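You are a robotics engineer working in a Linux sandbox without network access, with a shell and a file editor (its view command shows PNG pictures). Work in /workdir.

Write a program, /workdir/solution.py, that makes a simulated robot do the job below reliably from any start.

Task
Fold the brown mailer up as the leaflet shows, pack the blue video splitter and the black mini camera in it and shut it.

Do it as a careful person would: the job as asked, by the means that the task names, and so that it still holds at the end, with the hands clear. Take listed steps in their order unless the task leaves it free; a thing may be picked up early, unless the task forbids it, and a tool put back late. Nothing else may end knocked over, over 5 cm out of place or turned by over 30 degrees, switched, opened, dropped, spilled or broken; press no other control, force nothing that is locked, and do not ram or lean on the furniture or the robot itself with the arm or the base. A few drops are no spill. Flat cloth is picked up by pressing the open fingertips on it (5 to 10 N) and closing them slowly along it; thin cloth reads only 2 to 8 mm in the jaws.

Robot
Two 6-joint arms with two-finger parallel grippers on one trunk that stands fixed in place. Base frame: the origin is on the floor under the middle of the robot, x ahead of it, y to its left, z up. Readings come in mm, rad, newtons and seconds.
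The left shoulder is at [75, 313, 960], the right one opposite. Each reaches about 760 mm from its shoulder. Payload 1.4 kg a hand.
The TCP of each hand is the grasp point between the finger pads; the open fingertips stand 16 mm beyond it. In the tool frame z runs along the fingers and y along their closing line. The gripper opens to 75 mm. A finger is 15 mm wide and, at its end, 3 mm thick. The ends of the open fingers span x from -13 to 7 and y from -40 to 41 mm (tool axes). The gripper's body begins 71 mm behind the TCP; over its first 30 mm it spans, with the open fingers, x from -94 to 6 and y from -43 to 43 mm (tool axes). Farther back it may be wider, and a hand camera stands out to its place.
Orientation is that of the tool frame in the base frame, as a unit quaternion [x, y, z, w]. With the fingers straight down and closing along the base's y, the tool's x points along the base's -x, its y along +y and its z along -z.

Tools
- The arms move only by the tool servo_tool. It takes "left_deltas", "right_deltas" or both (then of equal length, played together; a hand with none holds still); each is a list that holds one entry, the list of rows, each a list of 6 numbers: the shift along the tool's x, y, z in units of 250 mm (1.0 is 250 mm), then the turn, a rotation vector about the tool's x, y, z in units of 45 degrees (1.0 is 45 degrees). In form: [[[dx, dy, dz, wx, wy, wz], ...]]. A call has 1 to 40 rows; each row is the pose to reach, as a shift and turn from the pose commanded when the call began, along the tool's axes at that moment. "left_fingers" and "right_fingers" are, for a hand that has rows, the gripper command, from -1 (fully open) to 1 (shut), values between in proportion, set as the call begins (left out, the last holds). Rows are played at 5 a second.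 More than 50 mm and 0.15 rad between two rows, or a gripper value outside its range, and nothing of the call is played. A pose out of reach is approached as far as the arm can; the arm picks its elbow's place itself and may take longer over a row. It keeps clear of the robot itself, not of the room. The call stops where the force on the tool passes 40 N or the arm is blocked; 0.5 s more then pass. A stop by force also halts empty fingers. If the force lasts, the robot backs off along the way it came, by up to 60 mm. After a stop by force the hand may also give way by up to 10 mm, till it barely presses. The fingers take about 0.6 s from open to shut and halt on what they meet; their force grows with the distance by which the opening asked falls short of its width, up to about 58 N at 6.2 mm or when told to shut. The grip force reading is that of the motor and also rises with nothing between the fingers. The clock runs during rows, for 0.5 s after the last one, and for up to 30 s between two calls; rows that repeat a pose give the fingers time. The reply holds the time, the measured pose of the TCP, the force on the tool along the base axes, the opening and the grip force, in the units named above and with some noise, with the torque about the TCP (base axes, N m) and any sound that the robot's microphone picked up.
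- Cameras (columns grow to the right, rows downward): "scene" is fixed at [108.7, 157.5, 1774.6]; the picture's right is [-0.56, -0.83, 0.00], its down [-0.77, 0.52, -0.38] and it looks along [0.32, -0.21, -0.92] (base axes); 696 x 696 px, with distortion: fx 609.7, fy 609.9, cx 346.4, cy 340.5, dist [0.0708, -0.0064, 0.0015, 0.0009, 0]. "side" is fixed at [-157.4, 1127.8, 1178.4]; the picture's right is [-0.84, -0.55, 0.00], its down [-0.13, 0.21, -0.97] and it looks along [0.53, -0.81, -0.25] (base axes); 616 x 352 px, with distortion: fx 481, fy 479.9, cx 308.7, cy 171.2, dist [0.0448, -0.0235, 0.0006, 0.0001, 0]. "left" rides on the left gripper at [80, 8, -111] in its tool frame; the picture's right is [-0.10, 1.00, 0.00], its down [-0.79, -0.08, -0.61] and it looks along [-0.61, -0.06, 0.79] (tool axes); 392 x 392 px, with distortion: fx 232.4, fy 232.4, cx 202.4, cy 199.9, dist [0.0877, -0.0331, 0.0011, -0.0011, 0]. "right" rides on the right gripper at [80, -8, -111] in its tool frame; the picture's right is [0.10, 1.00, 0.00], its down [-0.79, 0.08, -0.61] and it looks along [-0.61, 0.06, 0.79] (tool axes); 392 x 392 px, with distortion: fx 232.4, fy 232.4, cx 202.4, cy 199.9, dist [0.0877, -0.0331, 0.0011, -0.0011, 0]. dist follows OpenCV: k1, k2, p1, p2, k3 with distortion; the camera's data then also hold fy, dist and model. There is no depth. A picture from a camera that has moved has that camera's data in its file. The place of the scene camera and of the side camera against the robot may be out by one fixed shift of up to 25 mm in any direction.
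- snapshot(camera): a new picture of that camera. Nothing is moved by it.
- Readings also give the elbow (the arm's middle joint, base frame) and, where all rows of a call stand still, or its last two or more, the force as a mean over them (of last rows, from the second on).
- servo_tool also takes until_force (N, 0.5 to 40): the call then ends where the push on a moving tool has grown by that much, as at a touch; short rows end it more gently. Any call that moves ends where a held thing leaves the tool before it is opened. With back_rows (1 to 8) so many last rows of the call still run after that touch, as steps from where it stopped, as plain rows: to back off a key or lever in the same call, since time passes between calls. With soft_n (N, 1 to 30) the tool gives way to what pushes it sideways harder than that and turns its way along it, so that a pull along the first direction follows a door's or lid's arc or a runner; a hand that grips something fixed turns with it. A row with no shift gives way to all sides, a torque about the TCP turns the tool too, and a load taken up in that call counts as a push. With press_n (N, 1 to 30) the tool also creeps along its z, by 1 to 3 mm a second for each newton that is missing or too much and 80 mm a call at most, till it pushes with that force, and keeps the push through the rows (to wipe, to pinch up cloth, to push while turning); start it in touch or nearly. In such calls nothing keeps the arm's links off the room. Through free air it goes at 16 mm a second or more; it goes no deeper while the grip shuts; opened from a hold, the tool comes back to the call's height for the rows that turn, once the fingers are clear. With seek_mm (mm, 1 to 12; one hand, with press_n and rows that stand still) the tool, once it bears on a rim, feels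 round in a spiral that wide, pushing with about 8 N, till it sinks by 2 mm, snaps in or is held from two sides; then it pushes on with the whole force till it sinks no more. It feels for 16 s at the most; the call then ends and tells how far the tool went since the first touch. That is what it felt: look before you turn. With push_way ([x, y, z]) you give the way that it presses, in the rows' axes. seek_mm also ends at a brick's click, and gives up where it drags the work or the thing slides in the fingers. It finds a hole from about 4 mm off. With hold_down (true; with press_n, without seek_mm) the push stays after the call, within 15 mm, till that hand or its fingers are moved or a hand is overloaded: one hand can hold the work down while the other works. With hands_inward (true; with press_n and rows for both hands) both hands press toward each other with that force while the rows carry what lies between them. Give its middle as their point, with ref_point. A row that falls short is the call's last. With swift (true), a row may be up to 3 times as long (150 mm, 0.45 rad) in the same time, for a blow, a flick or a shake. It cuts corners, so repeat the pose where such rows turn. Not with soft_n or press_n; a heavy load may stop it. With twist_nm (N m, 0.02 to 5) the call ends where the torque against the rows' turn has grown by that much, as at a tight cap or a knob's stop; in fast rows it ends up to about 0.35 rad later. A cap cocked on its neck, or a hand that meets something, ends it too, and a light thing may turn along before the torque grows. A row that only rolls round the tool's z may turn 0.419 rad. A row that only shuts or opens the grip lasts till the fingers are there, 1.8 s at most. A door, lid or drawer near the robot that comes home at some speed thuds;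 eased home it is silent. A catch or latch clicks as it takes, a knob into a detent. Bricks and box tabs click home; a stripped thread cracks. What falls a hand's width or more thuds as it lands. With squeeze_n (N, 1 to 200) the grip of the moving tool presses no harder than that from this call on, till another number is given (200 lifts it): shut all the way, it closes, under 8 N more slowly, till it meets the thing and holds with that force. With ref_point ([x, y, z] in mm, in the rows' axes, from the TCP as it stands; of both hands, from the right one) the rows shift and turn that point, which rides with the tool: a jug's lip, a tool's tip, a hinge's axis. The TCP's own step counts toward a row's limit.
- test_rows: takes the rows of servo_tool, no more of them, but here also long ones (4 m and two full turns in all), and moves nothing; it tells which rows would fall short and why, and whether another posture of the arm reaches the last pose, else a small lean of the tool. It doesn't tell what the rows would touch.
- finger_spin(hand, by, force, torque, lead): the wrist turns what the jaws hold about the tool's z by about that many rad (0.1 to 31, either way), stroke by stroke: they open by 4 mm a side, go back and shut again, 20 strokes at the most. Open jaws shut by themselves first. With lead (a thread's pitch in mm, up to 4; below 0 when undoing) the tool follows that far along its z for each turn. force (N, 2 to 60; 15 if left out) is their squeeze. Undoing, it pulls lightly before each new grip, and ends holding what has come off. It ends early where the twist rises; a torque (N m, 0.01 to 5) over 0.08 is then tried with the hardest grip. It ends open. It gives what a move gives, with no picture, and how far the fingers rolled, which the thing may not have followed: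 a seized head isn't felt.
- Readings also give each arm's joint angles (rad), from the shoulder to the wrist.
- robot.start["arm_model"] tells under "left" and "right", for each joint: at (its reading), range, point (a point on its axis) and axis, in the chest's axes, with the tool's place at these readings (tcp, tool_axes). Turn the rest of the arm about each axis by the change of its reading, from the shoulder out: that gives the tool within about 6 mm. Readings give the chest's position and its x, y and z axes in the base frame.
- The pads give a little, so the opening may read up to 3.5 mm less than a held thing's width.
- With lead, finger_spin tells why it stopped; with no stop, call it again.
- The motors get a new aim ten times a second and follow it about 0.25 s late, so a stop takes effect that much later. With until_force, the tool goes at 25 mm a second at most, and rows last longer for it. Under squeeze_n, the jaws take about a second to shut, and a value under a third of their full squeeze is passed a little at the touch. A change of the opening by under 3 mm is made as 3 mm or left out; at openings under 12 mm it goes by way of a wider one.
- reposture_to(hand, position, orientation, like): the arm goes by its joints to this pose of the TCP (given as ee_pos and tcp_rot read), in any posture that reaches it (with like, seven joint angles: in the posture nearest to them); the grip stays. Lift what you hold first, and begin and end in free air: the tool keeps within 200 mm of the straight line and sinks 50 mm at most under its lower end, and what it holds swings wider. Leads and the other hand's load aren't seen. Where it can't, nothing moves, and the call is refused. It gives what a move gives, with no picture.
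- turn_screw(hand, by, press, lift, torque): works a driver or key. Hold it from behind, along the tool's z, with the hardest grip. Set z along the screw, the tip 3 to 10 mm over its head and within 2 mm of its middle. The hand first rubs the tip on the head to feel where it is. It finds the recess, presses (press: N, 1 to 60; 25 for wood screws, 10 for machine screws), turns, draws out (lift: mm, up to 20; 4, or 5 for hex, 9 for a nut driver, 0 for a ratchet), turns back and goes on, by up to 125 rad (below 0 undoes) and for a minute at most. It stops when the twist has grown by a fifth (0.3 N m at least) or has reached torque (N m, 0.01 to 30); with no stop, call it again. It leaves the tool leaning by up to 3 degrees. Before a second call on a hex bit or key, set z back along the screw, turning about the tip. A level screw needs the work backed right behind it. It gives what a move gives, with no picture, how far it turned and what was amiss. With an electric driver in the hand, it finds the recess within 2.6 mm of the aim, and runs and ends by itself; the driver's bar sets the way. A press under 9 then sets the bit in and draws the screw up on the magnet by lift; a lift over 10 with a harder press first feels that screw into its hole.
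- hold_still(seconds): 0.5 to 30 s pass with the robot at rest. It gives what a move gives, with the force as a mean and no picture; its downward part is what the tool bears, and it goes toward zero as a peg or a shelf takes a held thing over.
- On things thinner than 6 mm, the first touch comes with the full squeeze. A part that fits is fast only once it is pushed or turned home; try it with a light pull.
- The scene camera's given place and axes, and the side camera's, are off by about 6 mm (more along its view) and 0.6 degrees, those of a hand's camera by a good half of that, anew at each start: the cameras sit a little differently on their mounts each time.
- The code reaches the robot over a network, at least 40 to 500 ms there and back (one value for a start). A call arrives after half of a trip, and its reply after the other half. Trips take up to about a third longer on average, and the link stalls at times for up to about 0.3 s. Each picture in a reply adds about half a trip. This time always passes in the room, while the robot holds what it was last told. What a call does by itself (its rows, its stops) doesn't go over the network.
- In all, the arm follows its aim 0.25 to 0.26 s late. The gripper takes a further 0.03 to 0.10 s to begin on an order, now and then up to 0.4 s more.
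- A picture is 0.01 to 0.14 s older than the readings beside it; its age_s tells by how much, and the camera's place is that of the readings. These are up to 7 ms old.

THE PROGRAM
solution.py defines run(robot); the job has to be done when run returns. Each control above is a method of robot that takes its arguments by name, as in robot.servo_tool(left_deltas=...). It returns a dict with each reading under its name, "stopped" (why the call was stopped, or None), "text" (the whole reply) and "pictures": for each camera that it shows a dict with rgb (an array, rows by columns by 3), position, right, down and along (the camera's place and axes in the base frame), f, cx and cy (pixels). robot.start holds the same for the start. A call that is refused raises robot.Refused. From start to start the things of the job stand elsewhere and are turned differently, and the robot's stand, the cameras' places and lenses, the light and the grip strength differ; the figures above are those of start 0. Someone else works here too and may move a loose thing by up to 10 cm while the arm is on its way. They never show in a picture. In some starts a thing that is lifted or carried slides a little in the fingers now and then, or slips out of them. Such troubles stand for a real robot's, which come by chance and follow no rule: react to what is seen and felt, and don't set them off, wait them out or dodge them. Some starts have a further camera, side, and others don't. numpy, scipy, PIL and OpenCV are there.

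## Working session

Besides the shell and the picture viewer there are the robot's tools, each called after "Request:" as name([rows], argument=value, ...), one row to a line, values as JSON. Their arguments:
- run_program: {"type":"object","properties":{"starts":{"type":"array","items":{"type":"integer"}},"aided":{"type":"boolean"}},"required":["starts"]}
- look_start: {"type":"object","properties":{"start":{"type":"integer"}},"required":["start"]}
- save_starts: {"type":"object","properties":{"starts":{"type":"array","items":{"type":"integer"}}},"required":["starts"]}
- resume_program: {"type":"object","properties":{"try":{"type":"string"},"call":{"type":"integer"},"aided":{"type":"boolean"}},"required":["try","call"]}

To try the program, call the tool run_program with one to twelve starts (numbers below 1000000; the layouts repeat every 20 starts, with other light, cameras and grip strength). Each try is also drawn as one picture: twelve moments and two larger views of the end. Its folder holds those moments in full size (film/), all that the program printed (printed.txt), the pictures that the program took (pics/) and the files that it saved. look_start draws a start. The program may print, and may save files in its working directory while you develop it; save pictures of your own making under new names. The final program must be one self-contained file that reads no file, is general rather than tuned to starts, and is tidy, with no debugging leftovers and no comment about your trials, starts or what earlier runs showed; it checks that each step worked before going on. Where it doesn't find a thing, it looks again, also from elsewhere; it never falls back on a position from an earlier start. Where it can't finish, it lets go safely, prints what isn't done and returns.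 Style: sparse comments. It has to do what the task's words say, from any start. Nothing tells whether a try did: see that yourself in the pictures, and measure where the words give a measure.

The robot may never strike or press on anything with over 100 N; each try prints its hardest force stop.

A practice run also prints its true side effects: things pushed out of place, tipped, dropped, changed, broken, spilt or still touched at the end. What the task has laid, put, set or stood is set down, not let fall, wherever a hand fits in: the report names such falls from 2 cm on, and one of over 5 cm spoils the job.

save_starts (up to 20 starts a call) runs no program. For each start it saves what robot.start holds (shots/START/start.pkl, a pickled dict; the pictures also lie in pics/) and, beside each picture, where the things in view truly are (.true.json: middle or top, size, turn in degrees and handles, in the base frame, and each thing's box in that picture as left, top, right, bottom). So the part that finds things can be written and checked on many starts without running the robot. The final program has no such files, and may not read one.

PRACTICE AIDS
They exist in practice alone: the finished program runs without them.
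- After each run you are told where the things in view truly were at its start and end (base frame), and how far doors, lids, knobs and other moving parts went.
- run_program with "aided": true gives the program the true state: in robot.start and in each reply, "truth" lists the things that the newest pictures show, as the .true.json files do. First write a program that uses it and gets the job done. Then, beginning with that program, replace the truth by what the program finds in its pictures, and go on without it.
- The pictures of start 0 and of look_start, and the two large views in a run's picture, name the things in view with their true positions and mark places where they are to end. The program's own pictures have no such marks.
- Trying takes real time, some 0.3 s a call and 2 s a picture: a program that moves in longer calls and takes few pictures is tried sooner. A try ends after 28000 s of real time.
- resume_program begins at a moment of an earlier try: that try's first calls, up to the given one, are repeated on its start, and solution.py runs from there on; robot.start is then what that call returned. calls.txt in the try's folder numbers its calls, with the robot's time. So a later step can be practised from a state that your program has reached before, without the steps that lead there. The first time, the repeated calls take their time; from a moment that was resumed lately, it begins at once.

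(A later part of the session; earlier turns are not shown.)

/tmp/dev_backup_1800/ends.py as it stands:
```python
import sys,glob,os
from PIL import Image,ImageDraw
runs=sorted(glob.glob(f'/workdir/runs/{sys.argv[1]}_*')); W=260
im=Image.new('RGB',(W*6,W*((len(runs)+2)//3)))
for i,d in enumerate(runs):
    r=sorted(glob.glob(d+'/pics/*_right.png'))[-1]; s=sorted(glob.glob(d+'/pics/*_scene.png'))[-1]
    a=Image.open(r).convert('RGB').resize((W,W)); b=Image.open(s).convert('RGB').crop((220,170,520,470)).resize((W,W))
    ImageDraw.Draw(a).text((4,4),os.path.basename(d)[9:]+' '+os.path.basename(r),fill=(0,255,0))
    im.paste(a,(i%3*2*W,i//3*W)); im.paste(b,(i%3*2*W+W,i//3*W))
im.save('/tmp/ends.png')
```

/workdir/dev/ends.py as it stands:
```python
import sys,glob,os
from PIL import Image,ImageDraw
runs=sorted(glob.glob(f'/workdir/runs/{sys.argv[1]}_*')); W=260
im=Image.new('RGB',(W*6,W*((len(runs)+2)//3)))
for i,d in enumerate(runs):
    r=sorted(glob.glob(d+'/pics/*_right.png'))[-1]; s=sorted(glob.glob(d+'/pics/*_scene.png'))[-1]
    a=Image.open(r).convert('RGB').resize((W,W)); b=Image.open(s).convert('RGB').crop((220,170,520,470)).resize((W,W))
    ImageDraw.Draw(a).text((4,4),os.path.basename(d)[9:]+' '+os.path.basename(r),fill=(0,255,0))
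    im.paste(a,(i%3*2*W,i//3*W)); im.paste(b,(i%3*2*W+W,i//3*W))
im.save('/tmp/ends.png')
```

View /tmp/ends.png

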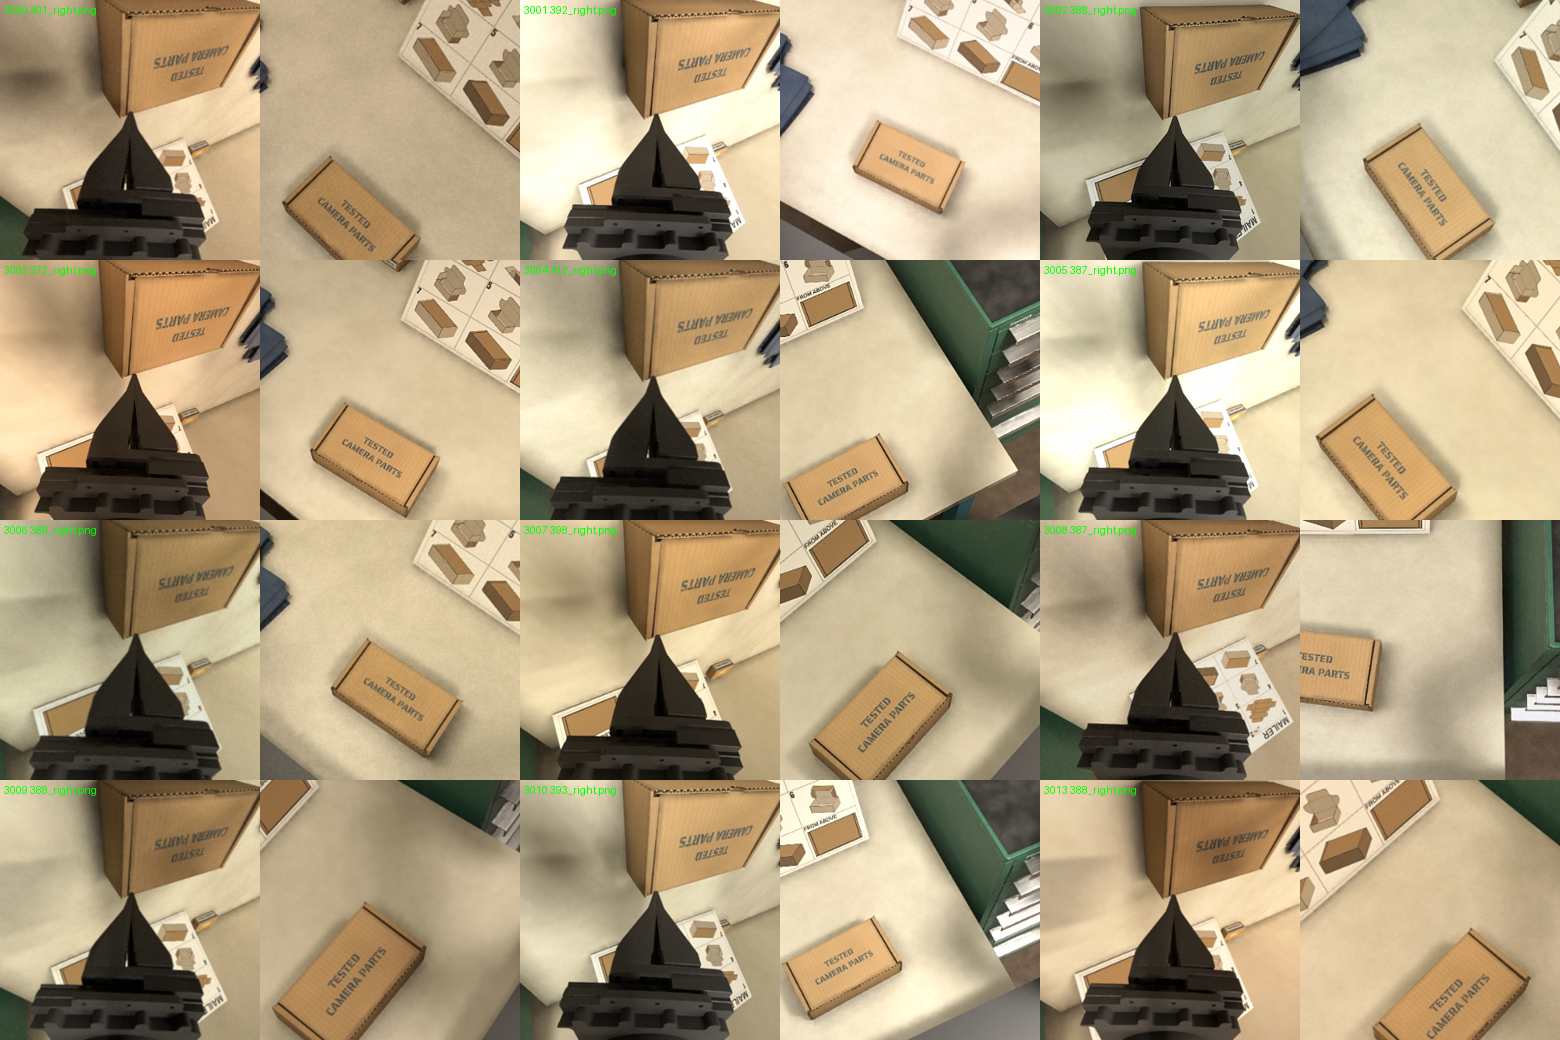

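```bash
cd /workdir && cmp solution.py dev/final_066.py && echo same && wc -l solution.py && grep -n "open(\|pickle\|truth\|imwrite\|\.save(" solution.py | head; python3 -m py_compile solution.py && echo compiled; ls
```

```text
same
1568 solution.py
1497:    def reopen(self):
1521:            self.reopen()
compiled
__pycache__
dev
pics
runs
shots
show.sh
solution.py
start0
v
```

Request:
run_program(starts=[3011,3012,3014,3015,3016,3017,3018,3019])

```text
start 3011: the program ran to its end; ended at 682 s after 368 calls; force stops 0; side effects: none; picture: runs/067_start3011/film.png
truly, at the start (base frame, mm): brown mailer middle [290.0, -87.0, 741.0], turned -80.0 degrees; blue video splitter middle [498.0, -282.0, 750.0], turned -8.0 degrees; brown mailer inside top [294.0, -86.0, 743.0], turned -80.0 degrees; black mini camera middle [403.0, 159.0, 751.0], turned 109.0 degrees; folded work shorts middle [358.0, 428.0, 764.0], turned -89.0 degrees; folded work shorts middle [352.0, 419.0, 748.0], turned -91.0 degrees; top tool cabinet drawer middle [501.0, -750.0, 872.0], slid to 0.0 (shut 0.0, open 375.0); second tool cabinet drawer middle [501.0, -750.0, 779.0], slid to 0.0 (shut 0.0, open 375.0); brown mailer right inner wall middle [329.0, -300.0, 741.0], turned to 0.0 degrees (shut 90.0, open 0.0); brown mailer left inner wall middle [251.0, 126.0, 741.0], turned to 0.0 degrees (shut 90.0, open 0.0); brown mailer right wall top middle [323.0, -264.0, 741.0], turned to 0.0 degrees (shut 90.0, open 0.0); third tool cabinet drawer middle [501.0, -750.0, 685.0], slid to 0.0 (shut 0.0, open 375.0); brown mailer left wall top middle [257.0, 90.0, 741.0], turned to 0.0 degrees (shut 90.0, open 0.0); brown mailer right front ear middle [224.0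, -233.0, 741.0], turned to -0.0 degrees (shut 90.0, open 0.0); brown mailer right outer wall middle [316.0, -227.0, 741.0], turned to -0.0 degrees (shut 90.0, open 0.0); brown mailer left back ear middle [356.0, 59.0, 741.0], turned to 0.0 degrees (shut 90.0, open 0.0)
truly, at the end (base frame, mm): brown mailer middle [397.0, -14.0, 741.0], turned -95.0 degrees; blue video splitter middle [412.0, -42.0, 753.0], turned 87.0 degrees; brown mailer inside top [401.0, -14.0, 743.0], turned -95.0 degrees; black mini camera middle [418.0, 46.0, 754.0], turned 84.0 degrees; folded work shorts middle [358.0, 428.0, 764.0], turned -89.0 degrees; folded work shorts middle [352.0, 419.0, 748.0], turned -91.0 degrees; top tool cabinet drawer middle [501.0, -750.0, 872.0], slid to 0.0 (shut 0.0, open 375.0)
truly, parts that move: top tool cabinet drawer slides from 0 (shut) to 375 (open) mm: 0 at the start, 0 to 0 on the way, 0 at the end; second tool cabinet drawer slides from 0 (shut) to 375 (open) mm: 0 at the start, 0 to 0 on the way, 0 at the end; brown mailer right inner wall turns from 90 (shut) to 0 (open) degrees: 0 at the start, 0 to 108 on the way, 89.7 at the end; brown mailer left inner wall turns from 90 (shut) to 0 (open) degrees: 0 at the start, 0 to 108.1 on the way, 90.4 at the end; brown mailer right wall top turns from 90 (shut) to 0 (open) degrees: 0 at the start, 0 to 98.2 on the way, 90.5 at the end; third tool cabinet drawer slides from 0 (shut) to 375 (open) mm: 0 at the start, 0 to 0 on the way, 0 at the end; brown mailer left wall top turns from 90 (shut) to 0 (open) degrees: 0 at the start, 0 to 97.7 on the way, 88.8 at the end; brown mailer right front ear turns from 90 (shut) to 0 (open) degrees: -0 at the start, -75.6 to 172 on the way, 89.8 at the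 end
The mailer is packed and shut.

start 3012: the program ran to its end; ended at 590 s after 334 calls; force stops 0; side effects: none; picture: runs/067_start3012/film.png
truly, at the start (base frame, mm): brown mailer middle [329.0, 77.0, 741.0], turned -100.0 degrees; blue video splitter middle [557.0, -145.0, 750.0], turned 21.0 degrees; brown mailer inside top [332.0, 76.0, 743.0], turned -100.0 degrees; black mini camera middle [498.0, 303.0, 751.0], turned 96.0 degrees; folded work shorts middle [358.0, 578.0, 764.0], turned -89.0 degrees; folded work shorts middle [352.0, 569.0, 748.0], turned -91.0 degrees; top tool cabinet drawer middle [501.0, -600.0, 872.0], slid to 0.0 (shut 0.0, open 375.0); second tool cabinet drawer middle [501.0, -600.0, 779.0], slid to 0.0 (shut 0.0, open 375.0); brown mailer left inner wall middle [367.0, 290.0, 741.0], turned to 0.0 degrees (shut 90.0, open 0.0); brown mailer right inner wall middle [290.0, -136.0, 741.0], turned to 0.0 degrees (shut 90.0, open 0.0); brown mailer left wall top middle [360.0, 254.0, 741.0], turned to 0.0 degrees (shut 90.0, open 0.0); brown mailer left front ear middle [262.0, 222.0, 741.0], turned to -0.0 degrees (shut 90.0, open 0.0); brown mailer right wall top middle [297.0, -100.0, 741.0], turned to 0.0 degrees (shut 90.0, open 0.0); third tool cabinet drawer middle [501.0, -600.0, 685.0], slid to 0.0 (shut 0.0, open 375.0); brown mailer left outer wall middle [354.0, 217.0, 741.0], turned to -0.0 degrees (shut 90.0, open 0.0); brown mailer right outer wall middle [303.0, -63.0, 741.0], turned to -0.0 degrees (shut 90.0, open 0.0)
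truly, at the end (base frame, mm): brown mailer middle [368.0, 98.0, 741.0], turned -87.0 degrees; blue video splitter middle [387.0, 75.0, 753.0], turned 94.0 degrees; brown mailer inside top [372.0, 99.0, 743.0], turned -87.0 degrees; black mini camera middle [380.0, 161.0, 754.0], turned 1.0 degrees; folded work shorts middle [358.0, 578.0, 764.0], turned -89.0 degrees; folded work shorts middle [352.0, 569.0, 748.0], turned -91.0 degrees; top tool cabinet drawer middle [501.0, -600.0, 872.0], slid to 0.0 (shut 0.0, open 375.0); brown mailer left wall top middle [362.0, 203.0, 810.0], turned to 87.7 degrees (shut 90.0, open 0.0); brown mailer left front ear middle [329.0, 201.0, 774.0], turned to 89.5 degrees (shut 90.0, open 0.0); brown mailer left outer wall middle [362.0, 207.0, 776.0], turned to 89.6 degrees (shut 90.0, open 0.0); brown mailer left inner wall middle [362.0, 200.0, 776.0], turned to 91.6 degrees (shut 90.0, open 0.0); brown mailer left lid wing middle [364.0, 196.0, 782.0], turned to 89.1 degrees (shut 90.0, open 0.0); second tool cabinet drawer middle [501.0, -600.0, 779.0], slid to 0.0 (shut 0.0, open 375.0); brown mailer left back ear middle [394.0, 205.0, 774.0], turned to 89.5 degrees (shut 90.0, open 0.0)
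truly, parts that move: top tool cabinet drawer slides from 0 (shut) to 375 (open) mm: 0 at the start, 0 to 0 on the way, 0 at the end; second tool cabinet drawer slides from 0 (shut) to 375 (open) mm: 0 at the start, 0 to 0 on the way, 0 at the end; brown mailer left inner wall turns from 90 (shut) to 0 (open) degrees: 0 at the start, 0 to 107.5 on the way, 91.6 at the end; brown mailer right inner wall turns from 90 (shut) to 0 (open) degrees: 0 at the start, 0 to 110.6 on the way, 90 at the end; brown mailer left wall top turns from 90 (shut) to 0 (open) degrees: 0 at the start, 0 to 97.8 on the way, 87.7 at the end; brown mailer left front ear turns from 90 (shut) to 0 (open) degrees: -0 at the start, -78 to 172 on the way, 89.5 at the end; brown mailer right wall top turns from 90 (shut) to 0 (open) degrees: 0 at the start, 0 to 98.2 on the way, 90.3 at the end; third tool cabinet drawer slides from 0 (shut) to 375 (open) mm: 0 at the start, 0 to 0 on the way, 0 at the end
The mailer is packed and shut.

start 3014: the program ran to its end; ended at 606 s after 358 calls; force stops 0; side effects: none; picture: runs/067_start3014/film.png
truly, at the start (base frame, mm): brown mailer middle [342.0, 9.0, 741.0], turned -75.0 degrees; blue video splitter middle [620.0, -125.0, 750.0], turned 54.0 degrees; brown mailer inside top [345.0, 10.0, 743.0], turned -75.0 degrees; black mini camera middle [486.0, 288.0, 751.0], turned 45.0 degrees; brown mailer right front ear middle [287.0, -141.0, 741.0], turned to -0.0 degrees (shut 90.0, open 0.0); folded work shorts middle [408.0, 578.0, 764.0], turned -89.0 degrees; brown mailer right outer wall middle [378.0, -128.0, 741.0], turned to -0.0 degrees (shut 90.0, open 0.0); folded work shorts middle [402.0, 569.0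, 748.0], turned -91.0 degrees; brown mailer right wall top middle [388.0, -165.0, 741.0], turned to 0.0 degrees (shut 90.0, open 0.0); brown mailer front wall middle [252.0, -15.0, 741.0], turned to 0.0 degrees (shut 90.0, open 0.0); brown mailer right inner wall middle [397.0, -200.0, 741.0], turned to 0.0 degrees (shut 90.0, open 0.0); brown mailer right back ear middle [464.0, -94.0, 741.0], turned to 0.0 degrees (shut 90.0, open 0.0); brown mailer back wall middle [432.0, 33.0, 741.0], turned to -0.0 degrees (shut 90.0, open 0.0); brown mailer left front ear middle [219.0, 113.0, 741.0], turned to -0.0 degrees (shut 90.0, open 0.0); brown mailer right lid wing middle [552.0, -61.0, 741.0], turned to 0.0 degrees (shut 90.0, open 0.0); brown mailer left outer wall middle [305.0, 147.0, 741.0], turned to -0.0 degrees (shut 90.0, open 0.0)
truly, at the end (base frame, mm): brown mailer middle [366.0, 98.0, 741.0], turned -91.0 degrees; brown mailer inside top [370.0, 98.0, 743.0], turned -91.0 degrees; folded work shorts middle [408.0, 578.0, 764.0], turned -89.0 degrees; folded work shorts middle [402.0, 569.0, 748.0], turned -91.0 degrees; brown mailer left wall top middle [367.0, 203.0, 810.0], turned to 87.3 degrees (shut 90.0, open 0.0); brown mailer left front ear middle [334.0, 203.0, 774.0], turned to 89.5 degrees (shut 90.0, open 0.0); brown mailer left outer wall middle [367.0, 206.0, 776.0], turned to 89.6 degrees (shut 90.0, open 0.0); brown mailer left inner wall middle [367.0, 199.0, 776.0], turned to 92.1 degrees (shut 90.0, open 0.0); brown mailer left lid wing middle [368.0, 195.0, 782.0], turned to 89.1 degrees (shut 90.0, open 0.0); top tool cabinet drawer middle [551.0, -600.0, 872.0], slid to 0.0 (shut 0.0, open 375.0); brown mailer left back ear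 middle [399.0, 202.0, 774.0], turned to 89.5 degrees (shut 90.0, open 0.0); second tool cabinet drawer middle [551.0, -600.0, 779.0], slid to 0.0 (shut 0.0, open 375.0)
truly, parts that move: brown mailer right front ear turns from 90 (shut) to 0 (open) degrees: -0 at the start, -77.8 to 172 on the way, 89.8 at the end; brown mailer right outer wall turns from 90 (shut) to 0 (open) degrees: -0 at the start, -0 to 90.4 on the way, 89.6 at the end; brown mailer right wall top turns from 90 (shut) to 0 (open) degrees: 0 at the start, 0 to 98 on the way, 89.1 at the end; brown mailer front wall turns from 90 (shut) to 0 (open) degrees: 0 at the start, 0 to 161.2 on the way, 89.3 at the end; brown mailer right inner wall turns from 90 (shut) to 0 (open) degrees: 0 at the start, 0 to 108 on the way, 90.3 at the end; brown mailer right back ear turns from 90 (shut) to 0 (open) degrees: 0 at the start, 0 to 172 on the way, 89.9 at the end; brown mailer back wall turns from 90 (shut) to 0 (open) degrees: -0 at the start, -0 to 91.1 on the way, 91 at the end; brown mailer left front ear turns from 90 (shut) to 0 (open) degrees: -0 at the start, -77.8 to 172 on the way, 89.5 at the end
The mailer is packed and shut.

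start 3015: the program ran to its end; ended at 673 s after 334 calls; force stops 0; side effects: none; picture: runs/067_start3015/film.png
truly, at the start (base frame, mm): brown mailer middle [331.0, 102.0, 741.0], turned -71.0 degrees; blue video splitter middle [534.0, -201.0, 750.0], turned -43.0 degrees; brown mailer inside top [335.0, 104.0, 743.0], turned -71.0 degrees; black mini camera middle [621.0, 301.0, 751.0], turned -115.0 degrees; brown mailer left back ear middle [375.0, 257.0, 741.0], turned to 0.0 degrees (shut 90.0, open 0.0); brown mailer left wall top middle [272.0, 272.0, 741.0], turned to 0.0 degrees (shut 90.0, open 0.0); brown mailer left outer wall middle [284.0, 237.0, 741.0], turned to -0.0 degrees (shut 90.0, open 0.0); brown mailer left lid wing middle [465.0, 278.0, 741.0], turned to 0.0 degrees (shut 90.0, open 0.0); brown mailer left inner wall middle [260.0, 307.0, 741.0], turned to 0.0 degrees (shut 90.0, open 0.0); brown mailer back wall middle [419.0, 133.0, 741.0], turned to -0.0 degrees (shut 90.0, open 0.0); brown mailer left front ear middle [201.0, 197.0, 741.0], turned to -0.0 degrees (shut 90.0, open 0.0); brown mailer lid middle [505.0, 163.0, 741.0], turned to -0.0 degrees (shut 90.0, open 0.0); folded work shorts middle [358.0, 528.0, 764.0], turned -89.0 degrees; brown mailer tuck flap middle [588.0, 192.0, 741.0], turned to -0.0 degrees (shut 90.0, open 0.0); top tool cabinet drawer middle [501.0, -650.0, 872.0], slid to 0.0 (shut 0.0, open 375.0); folded work shorts middle [352.0, 520.0, 748.0], turned -91.0 degrees
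truly, at the end (base frame, mm): brown mailer middle [372.0, 59.0, 741.0], turned -92.0 degrees; blue video splitter middle [390.0, 33.0, 753.0], turned 89.0 degrees; brown mailer inside top [376.0, 59.0, 743.0], turned -92.0 degrees; black mini camera middle [390.0, 116.0, 754.0], turned 177.0 degrees; folded work shorts middle [358.0, 528.0, 764.0], turned -89.0 degrees; folded work shorts middle [352.0, 520.0, 748.0], turned -91.0 degrees; top tool cabinet drawer middle [501.0, -650.0, 872.0], slid to 0.0 (shut 0.0, open 375.0); brown mailer left wall top middle [375.0, 164.0, 810.0], turned to 88.8 degrees (shut 90.0, open 0.0); brown mailer left front ear middle [342.0, 165.0, 774.0], turned to 89.5 degrees (shut 90.0, open 0.0); brown mailer left outer wall middle [376.0, 168.0, 776.0], turned to 89.6 degrees (shut 90.0, open 0.0); brown mailer left inner wall middle [375.0, 160.0, 776.0], turned to 90.6 degrees (shut 90.0, open 0.0); brown mailer left lid wing middle [376.0, 156.0, 782.0], turned to 89.1 degrees (shut 90.0, open 0.0); second tool cabinet drawer middle [501.0, -650.0, 779.0], slid to 0.0 (shut 0.0, open 375.0); brown mailer left back ear middle [407.0, 163.0, 774.0], turned to 89.5 degrees (shut 90.0, open 0.0)
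truly, parts that move: brown mailer left back ear turns from 90 (shut) to 0 (open) degrees: 0 at the start, 0 to 172 on the way, 89.5 at the end; brown mailer left wall top turns from 90 (shut) to 0 (open) degrees: 0 at the start, 0 to 97.9 on the way, 88.8 at the end; brown mailer left outer wall turns from 90 (shut) to 0 (open) degrees: -0 at the start, -0.1 to 90.4 on the way, 89.6 at the end; brown mailer left lid wing turns from 90 (shut) to 0 (open) degrees: 0 at the start, -1.8 to 105.5 on the way, 89.1 at the end; brown mailer left inner wall turns from 90 (shut) to 0 (open) degrees: 0 at the start, 0 to 104.4 on the way, 90.6 at the end; brown mailer back wall turns from 90 (shut) to 0 (open) degrees: -0 at the start, -0.1 to 91.1 on the way, 91 at the end; brown mailer left front ear turns from 90 (shut) to 0 (open) degrees: -0 at the start, -75.3 to 172 on the way, 89.5 at the end; brown mailer lid turns from 90 (shut) to 0 (open) degrees: -0 at the start, -18.8 to 91.3 on the way, 91.2 at the end
The mailer is packed and shut.

start 3016: the program ran to its end; ended at 621 s after 364 calls; force stops 0; side effects: none; picture: runs/067_start3016/film.png
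truly, at the start (base frame, mm): brown mailer middle [378.0, 26.0, 741.0], turned -106.0 degrees; blue video splitter middle [544.0, -216.0, 750.0], turned -139.0 degrees; brown mailer inside top [382.0, 25.0, 743.0], turned -106.0 degrees; black mini camera middle [607.0, 178.0, 751.0], turned 2.0 degrees; folded work shorts middle [458.0, 528.0, 764.0], turned -89.0 degrees; folded work shorts middle [452.0, 519.0, 748.0], turned -91.0 degrees; brown mailer right inner wall middle [318.0, -182.0, 741.0], turned to 0.0 degrees (shut 90.0, open 0.0); brown mailer left inner wall middle [439.0, 234.0, 741.0], turned to 0.0 degrees (shut 90.0, open 0.0); brown mailer left front ear middle [327.0, 178.0, 741.0], turned to -0.0 degrees (shut 90.0, open 0.0); top tool cabinet drawer middle [601.0, -650.0, 872.0], slid to 0.0 (shut 0.0, open 375.0); brown mailer right wall top middle [328.0, -146.0, 741.0], turned to 0.0 degrees (shut 90.0, open 0.0); brown mailer left wall top middle [429.0, 199.0, 741.0], turned to 0.0 degrees (shut 90.0, open 0.0); brown mailer left outer wall middle [418.0, 163.0, 741.0], turned to -0.0 degrees (shut 90.0, open 0.0); brown mailer right outer wall middle [339.0, -110.0, 741.0], turned to -0.0 degrees (shut 90.0, open 0.0); second tool cabinet drawer middle [601.0, -650.0, 779.0], slid to 0.0 (shut 0.0, open 375.0)
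truly, at the end (base frame, mm): brown mailer middle [383.0, 64.0, 741.0], turned -92.0 degrees; blue video splitter middle [398.0, 37.0, 753.0], turned -92.0 degrees; brown mailer inside top [387.0, 64.0, 743.0], turned -92.0 degrees; black mini camera middle [401.0, 123.0, 754.0], turned -95.0 degrees; folded work shorts middle [458.0, 528.0, 764.0], turned -89.0 degrees; folded work shorts middle [452.0, 519.0, 748.0], turned -91.0 degrees; brown mailer left wall top middle [387.0, 169.0, 810.0], turned to 88.6 degrees (shut 90.0, open 0.0); brown mailer left front ear middle [354.0, 170.0, 774.0], turned to 89.5 degrees (shut 90.0, open 0.0); brown mailer left outer wall middle [387.0, 172.0, 776.0], turned to 89.6 degrees (shut 90.0, open 0.0); brown mailer left inner wall middle [387.0, 165.0, 776.0], turned to 90.8 degrees (shut 90.0, open 0.0); brown mailer left lid wing middle [388.0, 161.0, 782.0], turned to 89.1 degrees (shut 90.0, open 0.0); brown mailer left back ear middle [419.0, 167.0, 774.0], turned to 89.5 degrees (shut 90.0, open 0.0)
truly, parts that move: brown mailer right inner wall turns from 90 (shut) to 0 (open) degrees: 0 at the start, 0 to 106.8 on the way, 89.8 at the end; brown mailer left inner wall turns from 90 (shut) to 0 (open) degrees: 0 at the start, 0 to 105.6 on the way, 90.8 at the end; brown mailer left front ear turns from 90 (shut) to 0 (open) degrees: -0 at the start, -77.4 to 172 on the way, 89.5 at the end; top tool cabinet drawer slides from 0 (shut) to 375 (open) mm: 0 at the start, 0 to 0 on the way, 0 at the end; brown mailer right wall top turns from 90 (shut) to 0 (open) degrees: 0 at the start, 0 to 98.1 on the way, 90.5 at the end; brown mailer left wall top turns from 90 (shut) to 0 (open) degrees: 0 at the start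, 0 to 97.8 on the way, 88.6 at the end; brown mailer left outer wall turns from 90 (shut) to 0 (open) degrees: -0 at the start, -0 to 90.4 on the way, 89.6 at the end; brown mailer right outer wall turns from 90 (shut) to 0 (open) degrees: -0 at the start, -0 to 90.4 on the way, 89.6 at the end
The mailer is packed and shut.

start 3017: the program ran to its end; ended at 694 s after 378 calls; force stops 0; side effects: none; picture: runs/067_start3017/film.png
truly, at the start (base frame, mm): brown mailer middle [376.0, 7.0, 741.0], turned -82.0 degrees; blue video splitter middle [632.0, -157.0, 750.0], turned -105.0 degrees; brown mailer inside top [380.0, 7.0, 743.0], turned -82.0 degrees; black mini camera middle [455.0, 233.0, 751.0], turned 6.0 degrees; folded work shorts middle [408.0, 528.0, 764.0], turned -89.0 degrees; folded work shorts middle [402.0, 520.0, 748.0], turned -91.0 degrees; top tool cabinet drawer middle [551.0, -650.0, 872.0], slid to 0.0 (shut 0.0, open 375.0); second tool cabinet drawer middle [551.0, -650.0, 779.0], slid to 0.0 (shut 0.0, open 375.0); third tool cabinet drawer middle [551.0, -650.0, 685.0], slid to 0.0 (shut 0.0, open 375.0); brown mailer left inner wall middle [346.0, 221.0, 741.0], turned to 0.0 degrees (shut 90.0, open 0.0); brown mailer right inner wall middle [407.0, -208.0, 741.0], turned to 0.0 degrees (shut 90.0, open 0.0); brown mailer left wall top middle [351.0, 185.0, 741.0], turned to 0.0 degrees (shut 90.0, open 0.0); brown mailer right wall top middle [401.0, -171.0, 741.0], turned to 0.0 degrees (shut 90.0, open 0.0); brown mailer right front ear middle [304.0, -136.0, 741.0], turned to -0.0 degrees (shut 90.0, open 0.0); brown mailer left outer wall middle [356.0, 148.0, 741.0], turned to -0.0 degrees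 (shut 90.0, open 0.0); brown mailer right outer wall middle [396.0, -134.0, 741.0], turned to -0.0 degrees (shut 90.0, open 0.0)
truly, at the end (base frame, mm): brown mailer middle [377.0, 60.0, 741.0], turned -89.0 degrees; brown mailer inside top [381.0, 60.0, 743.0], turned -89.0 degrees; black mini camera middle [393.0, 119.0, 754.0], turned 0.0 degrees; folded work shorts middle [408.0, 528.0, 764.0], turned -89.0 degrees; folded work shorts middle [402.0, 520.0, 748.0], turned -91.0 degrees; brown mailer left wall top middle [376.0, 165.0, 810.0], turned to 88.7 degrees (shut 90.0, open 0.0); brown mailer left front ear middle [343.0, 165.0, 774.0], turned to 89.5 degrees (shut 90.0, open 0.0); brown mailer left outer wall middle [376.0, 168.0, 776.0], turned to 89.6 degrees (shut 90.0, open 0.0); brown mailer left inner wall middle [376.0, 161.0, 776.0], turned to 90.7 degrees (shut 90.0, open 0.0); brown mailer left lid wing middle [378.0, 157.0, 782.0], turned to 89.1 degrees (shut 90.0, open 0.0); top tool cabinet drawer middle [551.0, -650.0, 872.0], slid to 0.0 (shut 0.0, open 375.0); brown mailer left back ear middle [408.0, 165.0, 774.0], turned to 89.5 degrees (shut 90.0, open 0.0)
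truly, parts that move: top tool cabinet drawer slides from 0 (shut) to 375 (open) mm: 0 at the start, 0 to 0 on the way, 0 at the end; second tool cabinet drawer slides from 0 (shut) to 375 (open) mm: 0 at the start, 0 to 0 on the way, 0 at the end; third tool cabinet drawer slides from 0 (shut) to 375 (open) mm: 0 at the start, 0 to 0 on the way, 0 at the end; brown mailer left inner wall turns from 90 (shut) to 0 (open) degrees: 0 at the start, 0 to 111.2 on the way, 90.7 at the end; brown mailer right inner wall turns from 90 (shut) to 0 (open) degrees: 0 at the start, 0 to 108.3 on the way, 91 at the end; brown mailer left wall top turns from 90 (shut) to 0 (open) degrees: 0 at the start, 0 to 98.1 on the way, 88.7 at the end; brown mailer right wall top turns from 90 (shut) to 0 (open) degrees: 0 at the start, 0 to 98 on the way, 89.4 at the end; brown mailer right front ear turns from 90 (shut) to 0 (open) degrees: -0 at the start, -77.4 to 172 on the way, 89.6 at the end
The mailer is packed and shut.

start 3018: the program ran to its end; ended at 597 s after 351 calls; force stops 1, the hardest at 40 N; side effects: none; picture: runs/067_start3018/film.png
truly, at the start (base frame, mm): brown mailer middle [365.0, 9.0, 741.0], turned -107.0 degrees; blue video splitter middle [589.0, -233.0, 750.0], turned -14.0 degrees; brown mailer inside top [369.0, 8.0, 743.0], turned -107.0 degrees; black mini camera middle [626.0, 153.0, 751.0], turned 52.0 degrees; folded work shorts middle [408.0, 478.0, 764.0], turned -89.0 degrees; folded work shorts middle [402.0, 469.0, 748.0], turned -91.0 degrees; brown mailer right inner wall middle [301.0, -198.0, 741.0], turned to 0.0 degrees (shut 90.0, open 0.0); brown mailer left inner wall middle [430.0, 216.0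, 741.0], turned to 0.0 degrees (shut 90.0, open 0.0); brown mailer right wall top middle [312.0, -162.0, 741.0], turned to 0.0 degrees (shut 90.0, open 0.0); top tool cabinet drawer middle [551.0, -700.0, 872.0], slid to 0.0 (shut 0.0, open 375.0); brown mailer left wall top middle [419.0, 181.0, 741.0], turned to 0.0 degrees (shut 90.0, open 0.0); brown mailer left front ear middle [317.0, 162.0, 741.0], turned to -0.0 degrees (shut 90.0, open 0.0); brown mailer right outer wall middle [323.0, -127.0, 741.0], turned to -0.0 degrees (shut 90.0, open 0.0); second tool cabinet drawer middle [551.0, -700.0, 779.0], slid to 0.0 (shut 0.0, open 375.0); brown mailer right back ear middle [414.0, -143.0, 741.0], turned to 0.0 degrees (shut 90.0, open 0.0); brown mailer left outer wall middle [408.0, 145.0, 741.0], turned to -0.0 degrees (shut 90.0, open 0.0)
truly, at the end (base frame, mm): brown mailer middle [389.0, 15.0, 741.0], turned -85.0 degrees; blue video splitter middle [409.0, -6.0, 753.0], turned 95.0 degrees; brown mailer inside top [393.0, 15.0, 743.0], turned -85.0 degrees; black mini camera middle [402.0, 74.0, 754.0], turned 5.0 degrees; folded work shorts middle [408.0, 478.0, 764.0], turned -89.0 degrees; folded work shorts middle [402.0, 469.0, 748.0], turned -91.0 degrees; top tool cabinet drawer middle [551.0, -700.0, 872.0], slid to 0.0 (shut 0.0, open 375.0); brown mailer left wall top middle [380.0, 119.0, 810.0], turned to 87.9 degrees (shut 90.0, open 0.0); brown mailer left front ear middle [348.0, 117.0, 774.0], turned to 89.5 degrees (shut 90.0, open 0.0)
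truly, parts that move: brown mailer right inner wall turns from 90 (shut) to 0 (open) degrees: 0 at the start, 0 to 110.7 on the way, 85.6 at the end; brown mailer left inner wall turns from 90 (shut) to 0 (open) degrees: 0 at the start, 0 to 109.3 on the way, 91.2 at the end; brown mailer right wall top turns from 90 (shut) to 0 (open) degrees: 0 at the start, 0 to 98 on the way, 94.8 at the end; top tool cabinet drawer slides from 0 (shut) to 375 (open) mm: 0 at the start, 0 to 0 on the way, 0 at the end; brown mailer left wall top turns from 90 (shut) to 0 (open) degrees: 0 at the start, 0 to 97.9 on the way, 87.9 at the end; brown mailer left front ear turns from 90 (shut) to 0 (open) degrees: -0 at the start, -76.5 to 172 on the way, 89.5 at the end; brown mailer right outer wall turns from 90 (shut) to 0 (open) degrees: -0 at the start, -0.2 to 90.4 on the way, 89.7 at the end; second tool cabinet drawer slides from 0 (shut) to 375 (open) mm: 0 at the start, 0 to 0 on the way, 0 at the end
The mailer is packed and shut.

start 3019: the program ran to its end; ended at 631 s after 350 calls; force stops 1, the hardest at 40 N; side effects: none; picture: runs/067_start3019/film.png
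truly, at the start (base frame, mm): brown mailer middle [388.0, 49.0, 741.0], turned -106.0 degrees; blue video splitter middle [599.0, -200.0, 750.0], turned 143.0 degrees; brown mailer inside top [392.0, 48.0, 743.0], turned -106.0 degrees; black mini camera middle [556.0, 269.0, 751.0], turned 23.0 degrees; folded work shorts middle [408.0, 528.0, 764.0], turned -89.0 degrees; folded work shorts middle [402.0, 519.0, 748.0], turned -91.0 degrees; top tool cabinet drawer middle [551.0, -650.0, 872.0], slid to 0.0 (shut 0.0, open 375.0); brown mailer right inner wall middle [329.0, -159.0, 741.0], turned to 0.0 degrees (shut 90.0, open 0.0); second tool cabinet drawer middle [551.0, -650.0, 779.0], slid to 0.0 (shut 0.0, open 375.0); brown mailer right wall top middle [339.0, -124.0, 741.0], turned to 0.0 degrees (shut 90.0, open 0.0); brown mailer left inner wall middle [447.0, 258.0, 741.0], turned to 0.0 degrees (shut 90.0, open 0.0); brown mailer left front ear middle [336.0, 201.0, 741.0], turned to -0.0 degrees (shut 90.0, open 0.0); brown mailer left wall top middle [437.0, 222.0, 741.0], turned to 0.0 degrees (shut 90.0, open 0.0); brown mailer right outer wall middle [349.0, -88.0, 741.0], turned to -0.0 degrees (shut 90.0, open 0.0); brown mailer right back ear middle [440.0, -102.0, 741.0], turned to 0.0 degrees (shut 90.0, open 0.0); third tool cabinet drawer middle [551.0, -650.0, 685.0], slid to 0.0 (shut 0.0, open 375.0)
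truly, at the end (base frame, mm): brown mailer middle [389.0, 61.0, 741.0], turned -88.0 degrees; blue video splitter middle [407.0, 39.0, 753.0], turned -88.0 degrees; brown mailer inside top [393.0, 61.0, 743.0], turned -88.0 degrees; black mini camera middle [405.0, 121.0, 754.0], turned 2.0 degrees; folded work shorts middle [408.0, 528.0, 764.0], turned -89.0 degrees; folded work shorts middle [402.0, 519.0, 748.0], turned -91.0 degrees; top tool cabinet drawer middle [551.0, -650.0, 872.0], slid to 0.0 (shut 0.0, open 375.0); brown mailer left wall top middle [386.0, 166.0, 810.0], turned to 88.6 degrees (shut 90.0, open 0.0); brown mailer left front ear middle [353.0, 165.0, 774.0], turned to 89.6 degrees (shut 90.0, open 0.0); brown mailer left outer wall middle [386.0, 170.0, 776.0], turned to 89.6 degrees (shut 90.0, open 0.0); brown mailer left inner wall middle [386.0, 162.0, 776.0], turned to 90.8 degrees (shut 90.0, open 0.0); brown mailer left lid wing middle [387.0, 158.0, 782.0], turned to 89.1 degrees (shut 90.0, open 0.0); brown mailer left back ear middle [418.0, 167.0, 774.0], turned to 89.5 degrees (shut 90.0, open 0.0); second tool cabinet drawer middle [551.0, -650.0, 779.0], slid to 0.0 (shut 0.0, open 375.0)
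truly, parts that move: top tool cabinet drawer slides from 0 (shut) to 375 (open) mm: 0 at the start, 0 to 0 on the way, 0 at the end; brown mailer right inner wall turns from 90 (shut) to 0 (open) degrees: 0 at the start, -0.1 to 111.7 on the way, 85.6 at the end; second tool cabinet drawer slides from 0 (shut) to 375 (open) mm: 0 at the start, 0 to 0 on the way, 0 at the end; brown mailer right wall top turns from 90 (shut) to 0 (open) degrees: 0 at the start, -0.1 to 98 on the way, 94.8 at the end; brown mailer left inner wall turns from 90 (shut) to 0 (open) degrees: 0 at the start, 0 to 109.1 on the way, 90.8 at the end; brown mailer left front ear turns from 90 (shut) to 0 (open) degrees: -0 at the start, -77.3 to 172 on the way, 89.6 at the end; brown mailer left wall top turns from 90 (shut) to 0 (open) degrees: 0 at the start, 0 to 97.9 on the way, 88.6 at the end; brown mailer right outer wall turns from 90 (shut) to 0 (open) degrees: -0 at the start, -0 to 90.4 on the way, 89.7 at the end
The mailer is packed and shut.
```

```bash
cd /workdir && python3 dev/ends.py 067; for s in 3018 3019; do echo == $s; ls runs/067_start$s; cat runs/067_start$s/printed.txt | tail -5; grep -n -i "stop" runs/067_start$s/calls.txt | head; done; head -5 runs/067_start3018/calls.txt; grep -n -i "stop" runs/066_start3001/calls.txt | head
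```

```text
== 3018
calls.txt
film
film.png
pics
printed.txt
solution.py
The mailer is packed and shut.
== 3019
calls.txt
film
film.png
pics
printed.txt
solution.py
The mailer is packed and shut.
1 1.6 s servo_tool
2 1.7 s snapshot
3 1.9 s snapshot
4 5.5 s servo_tool
5 7.5 s servo_tool
```

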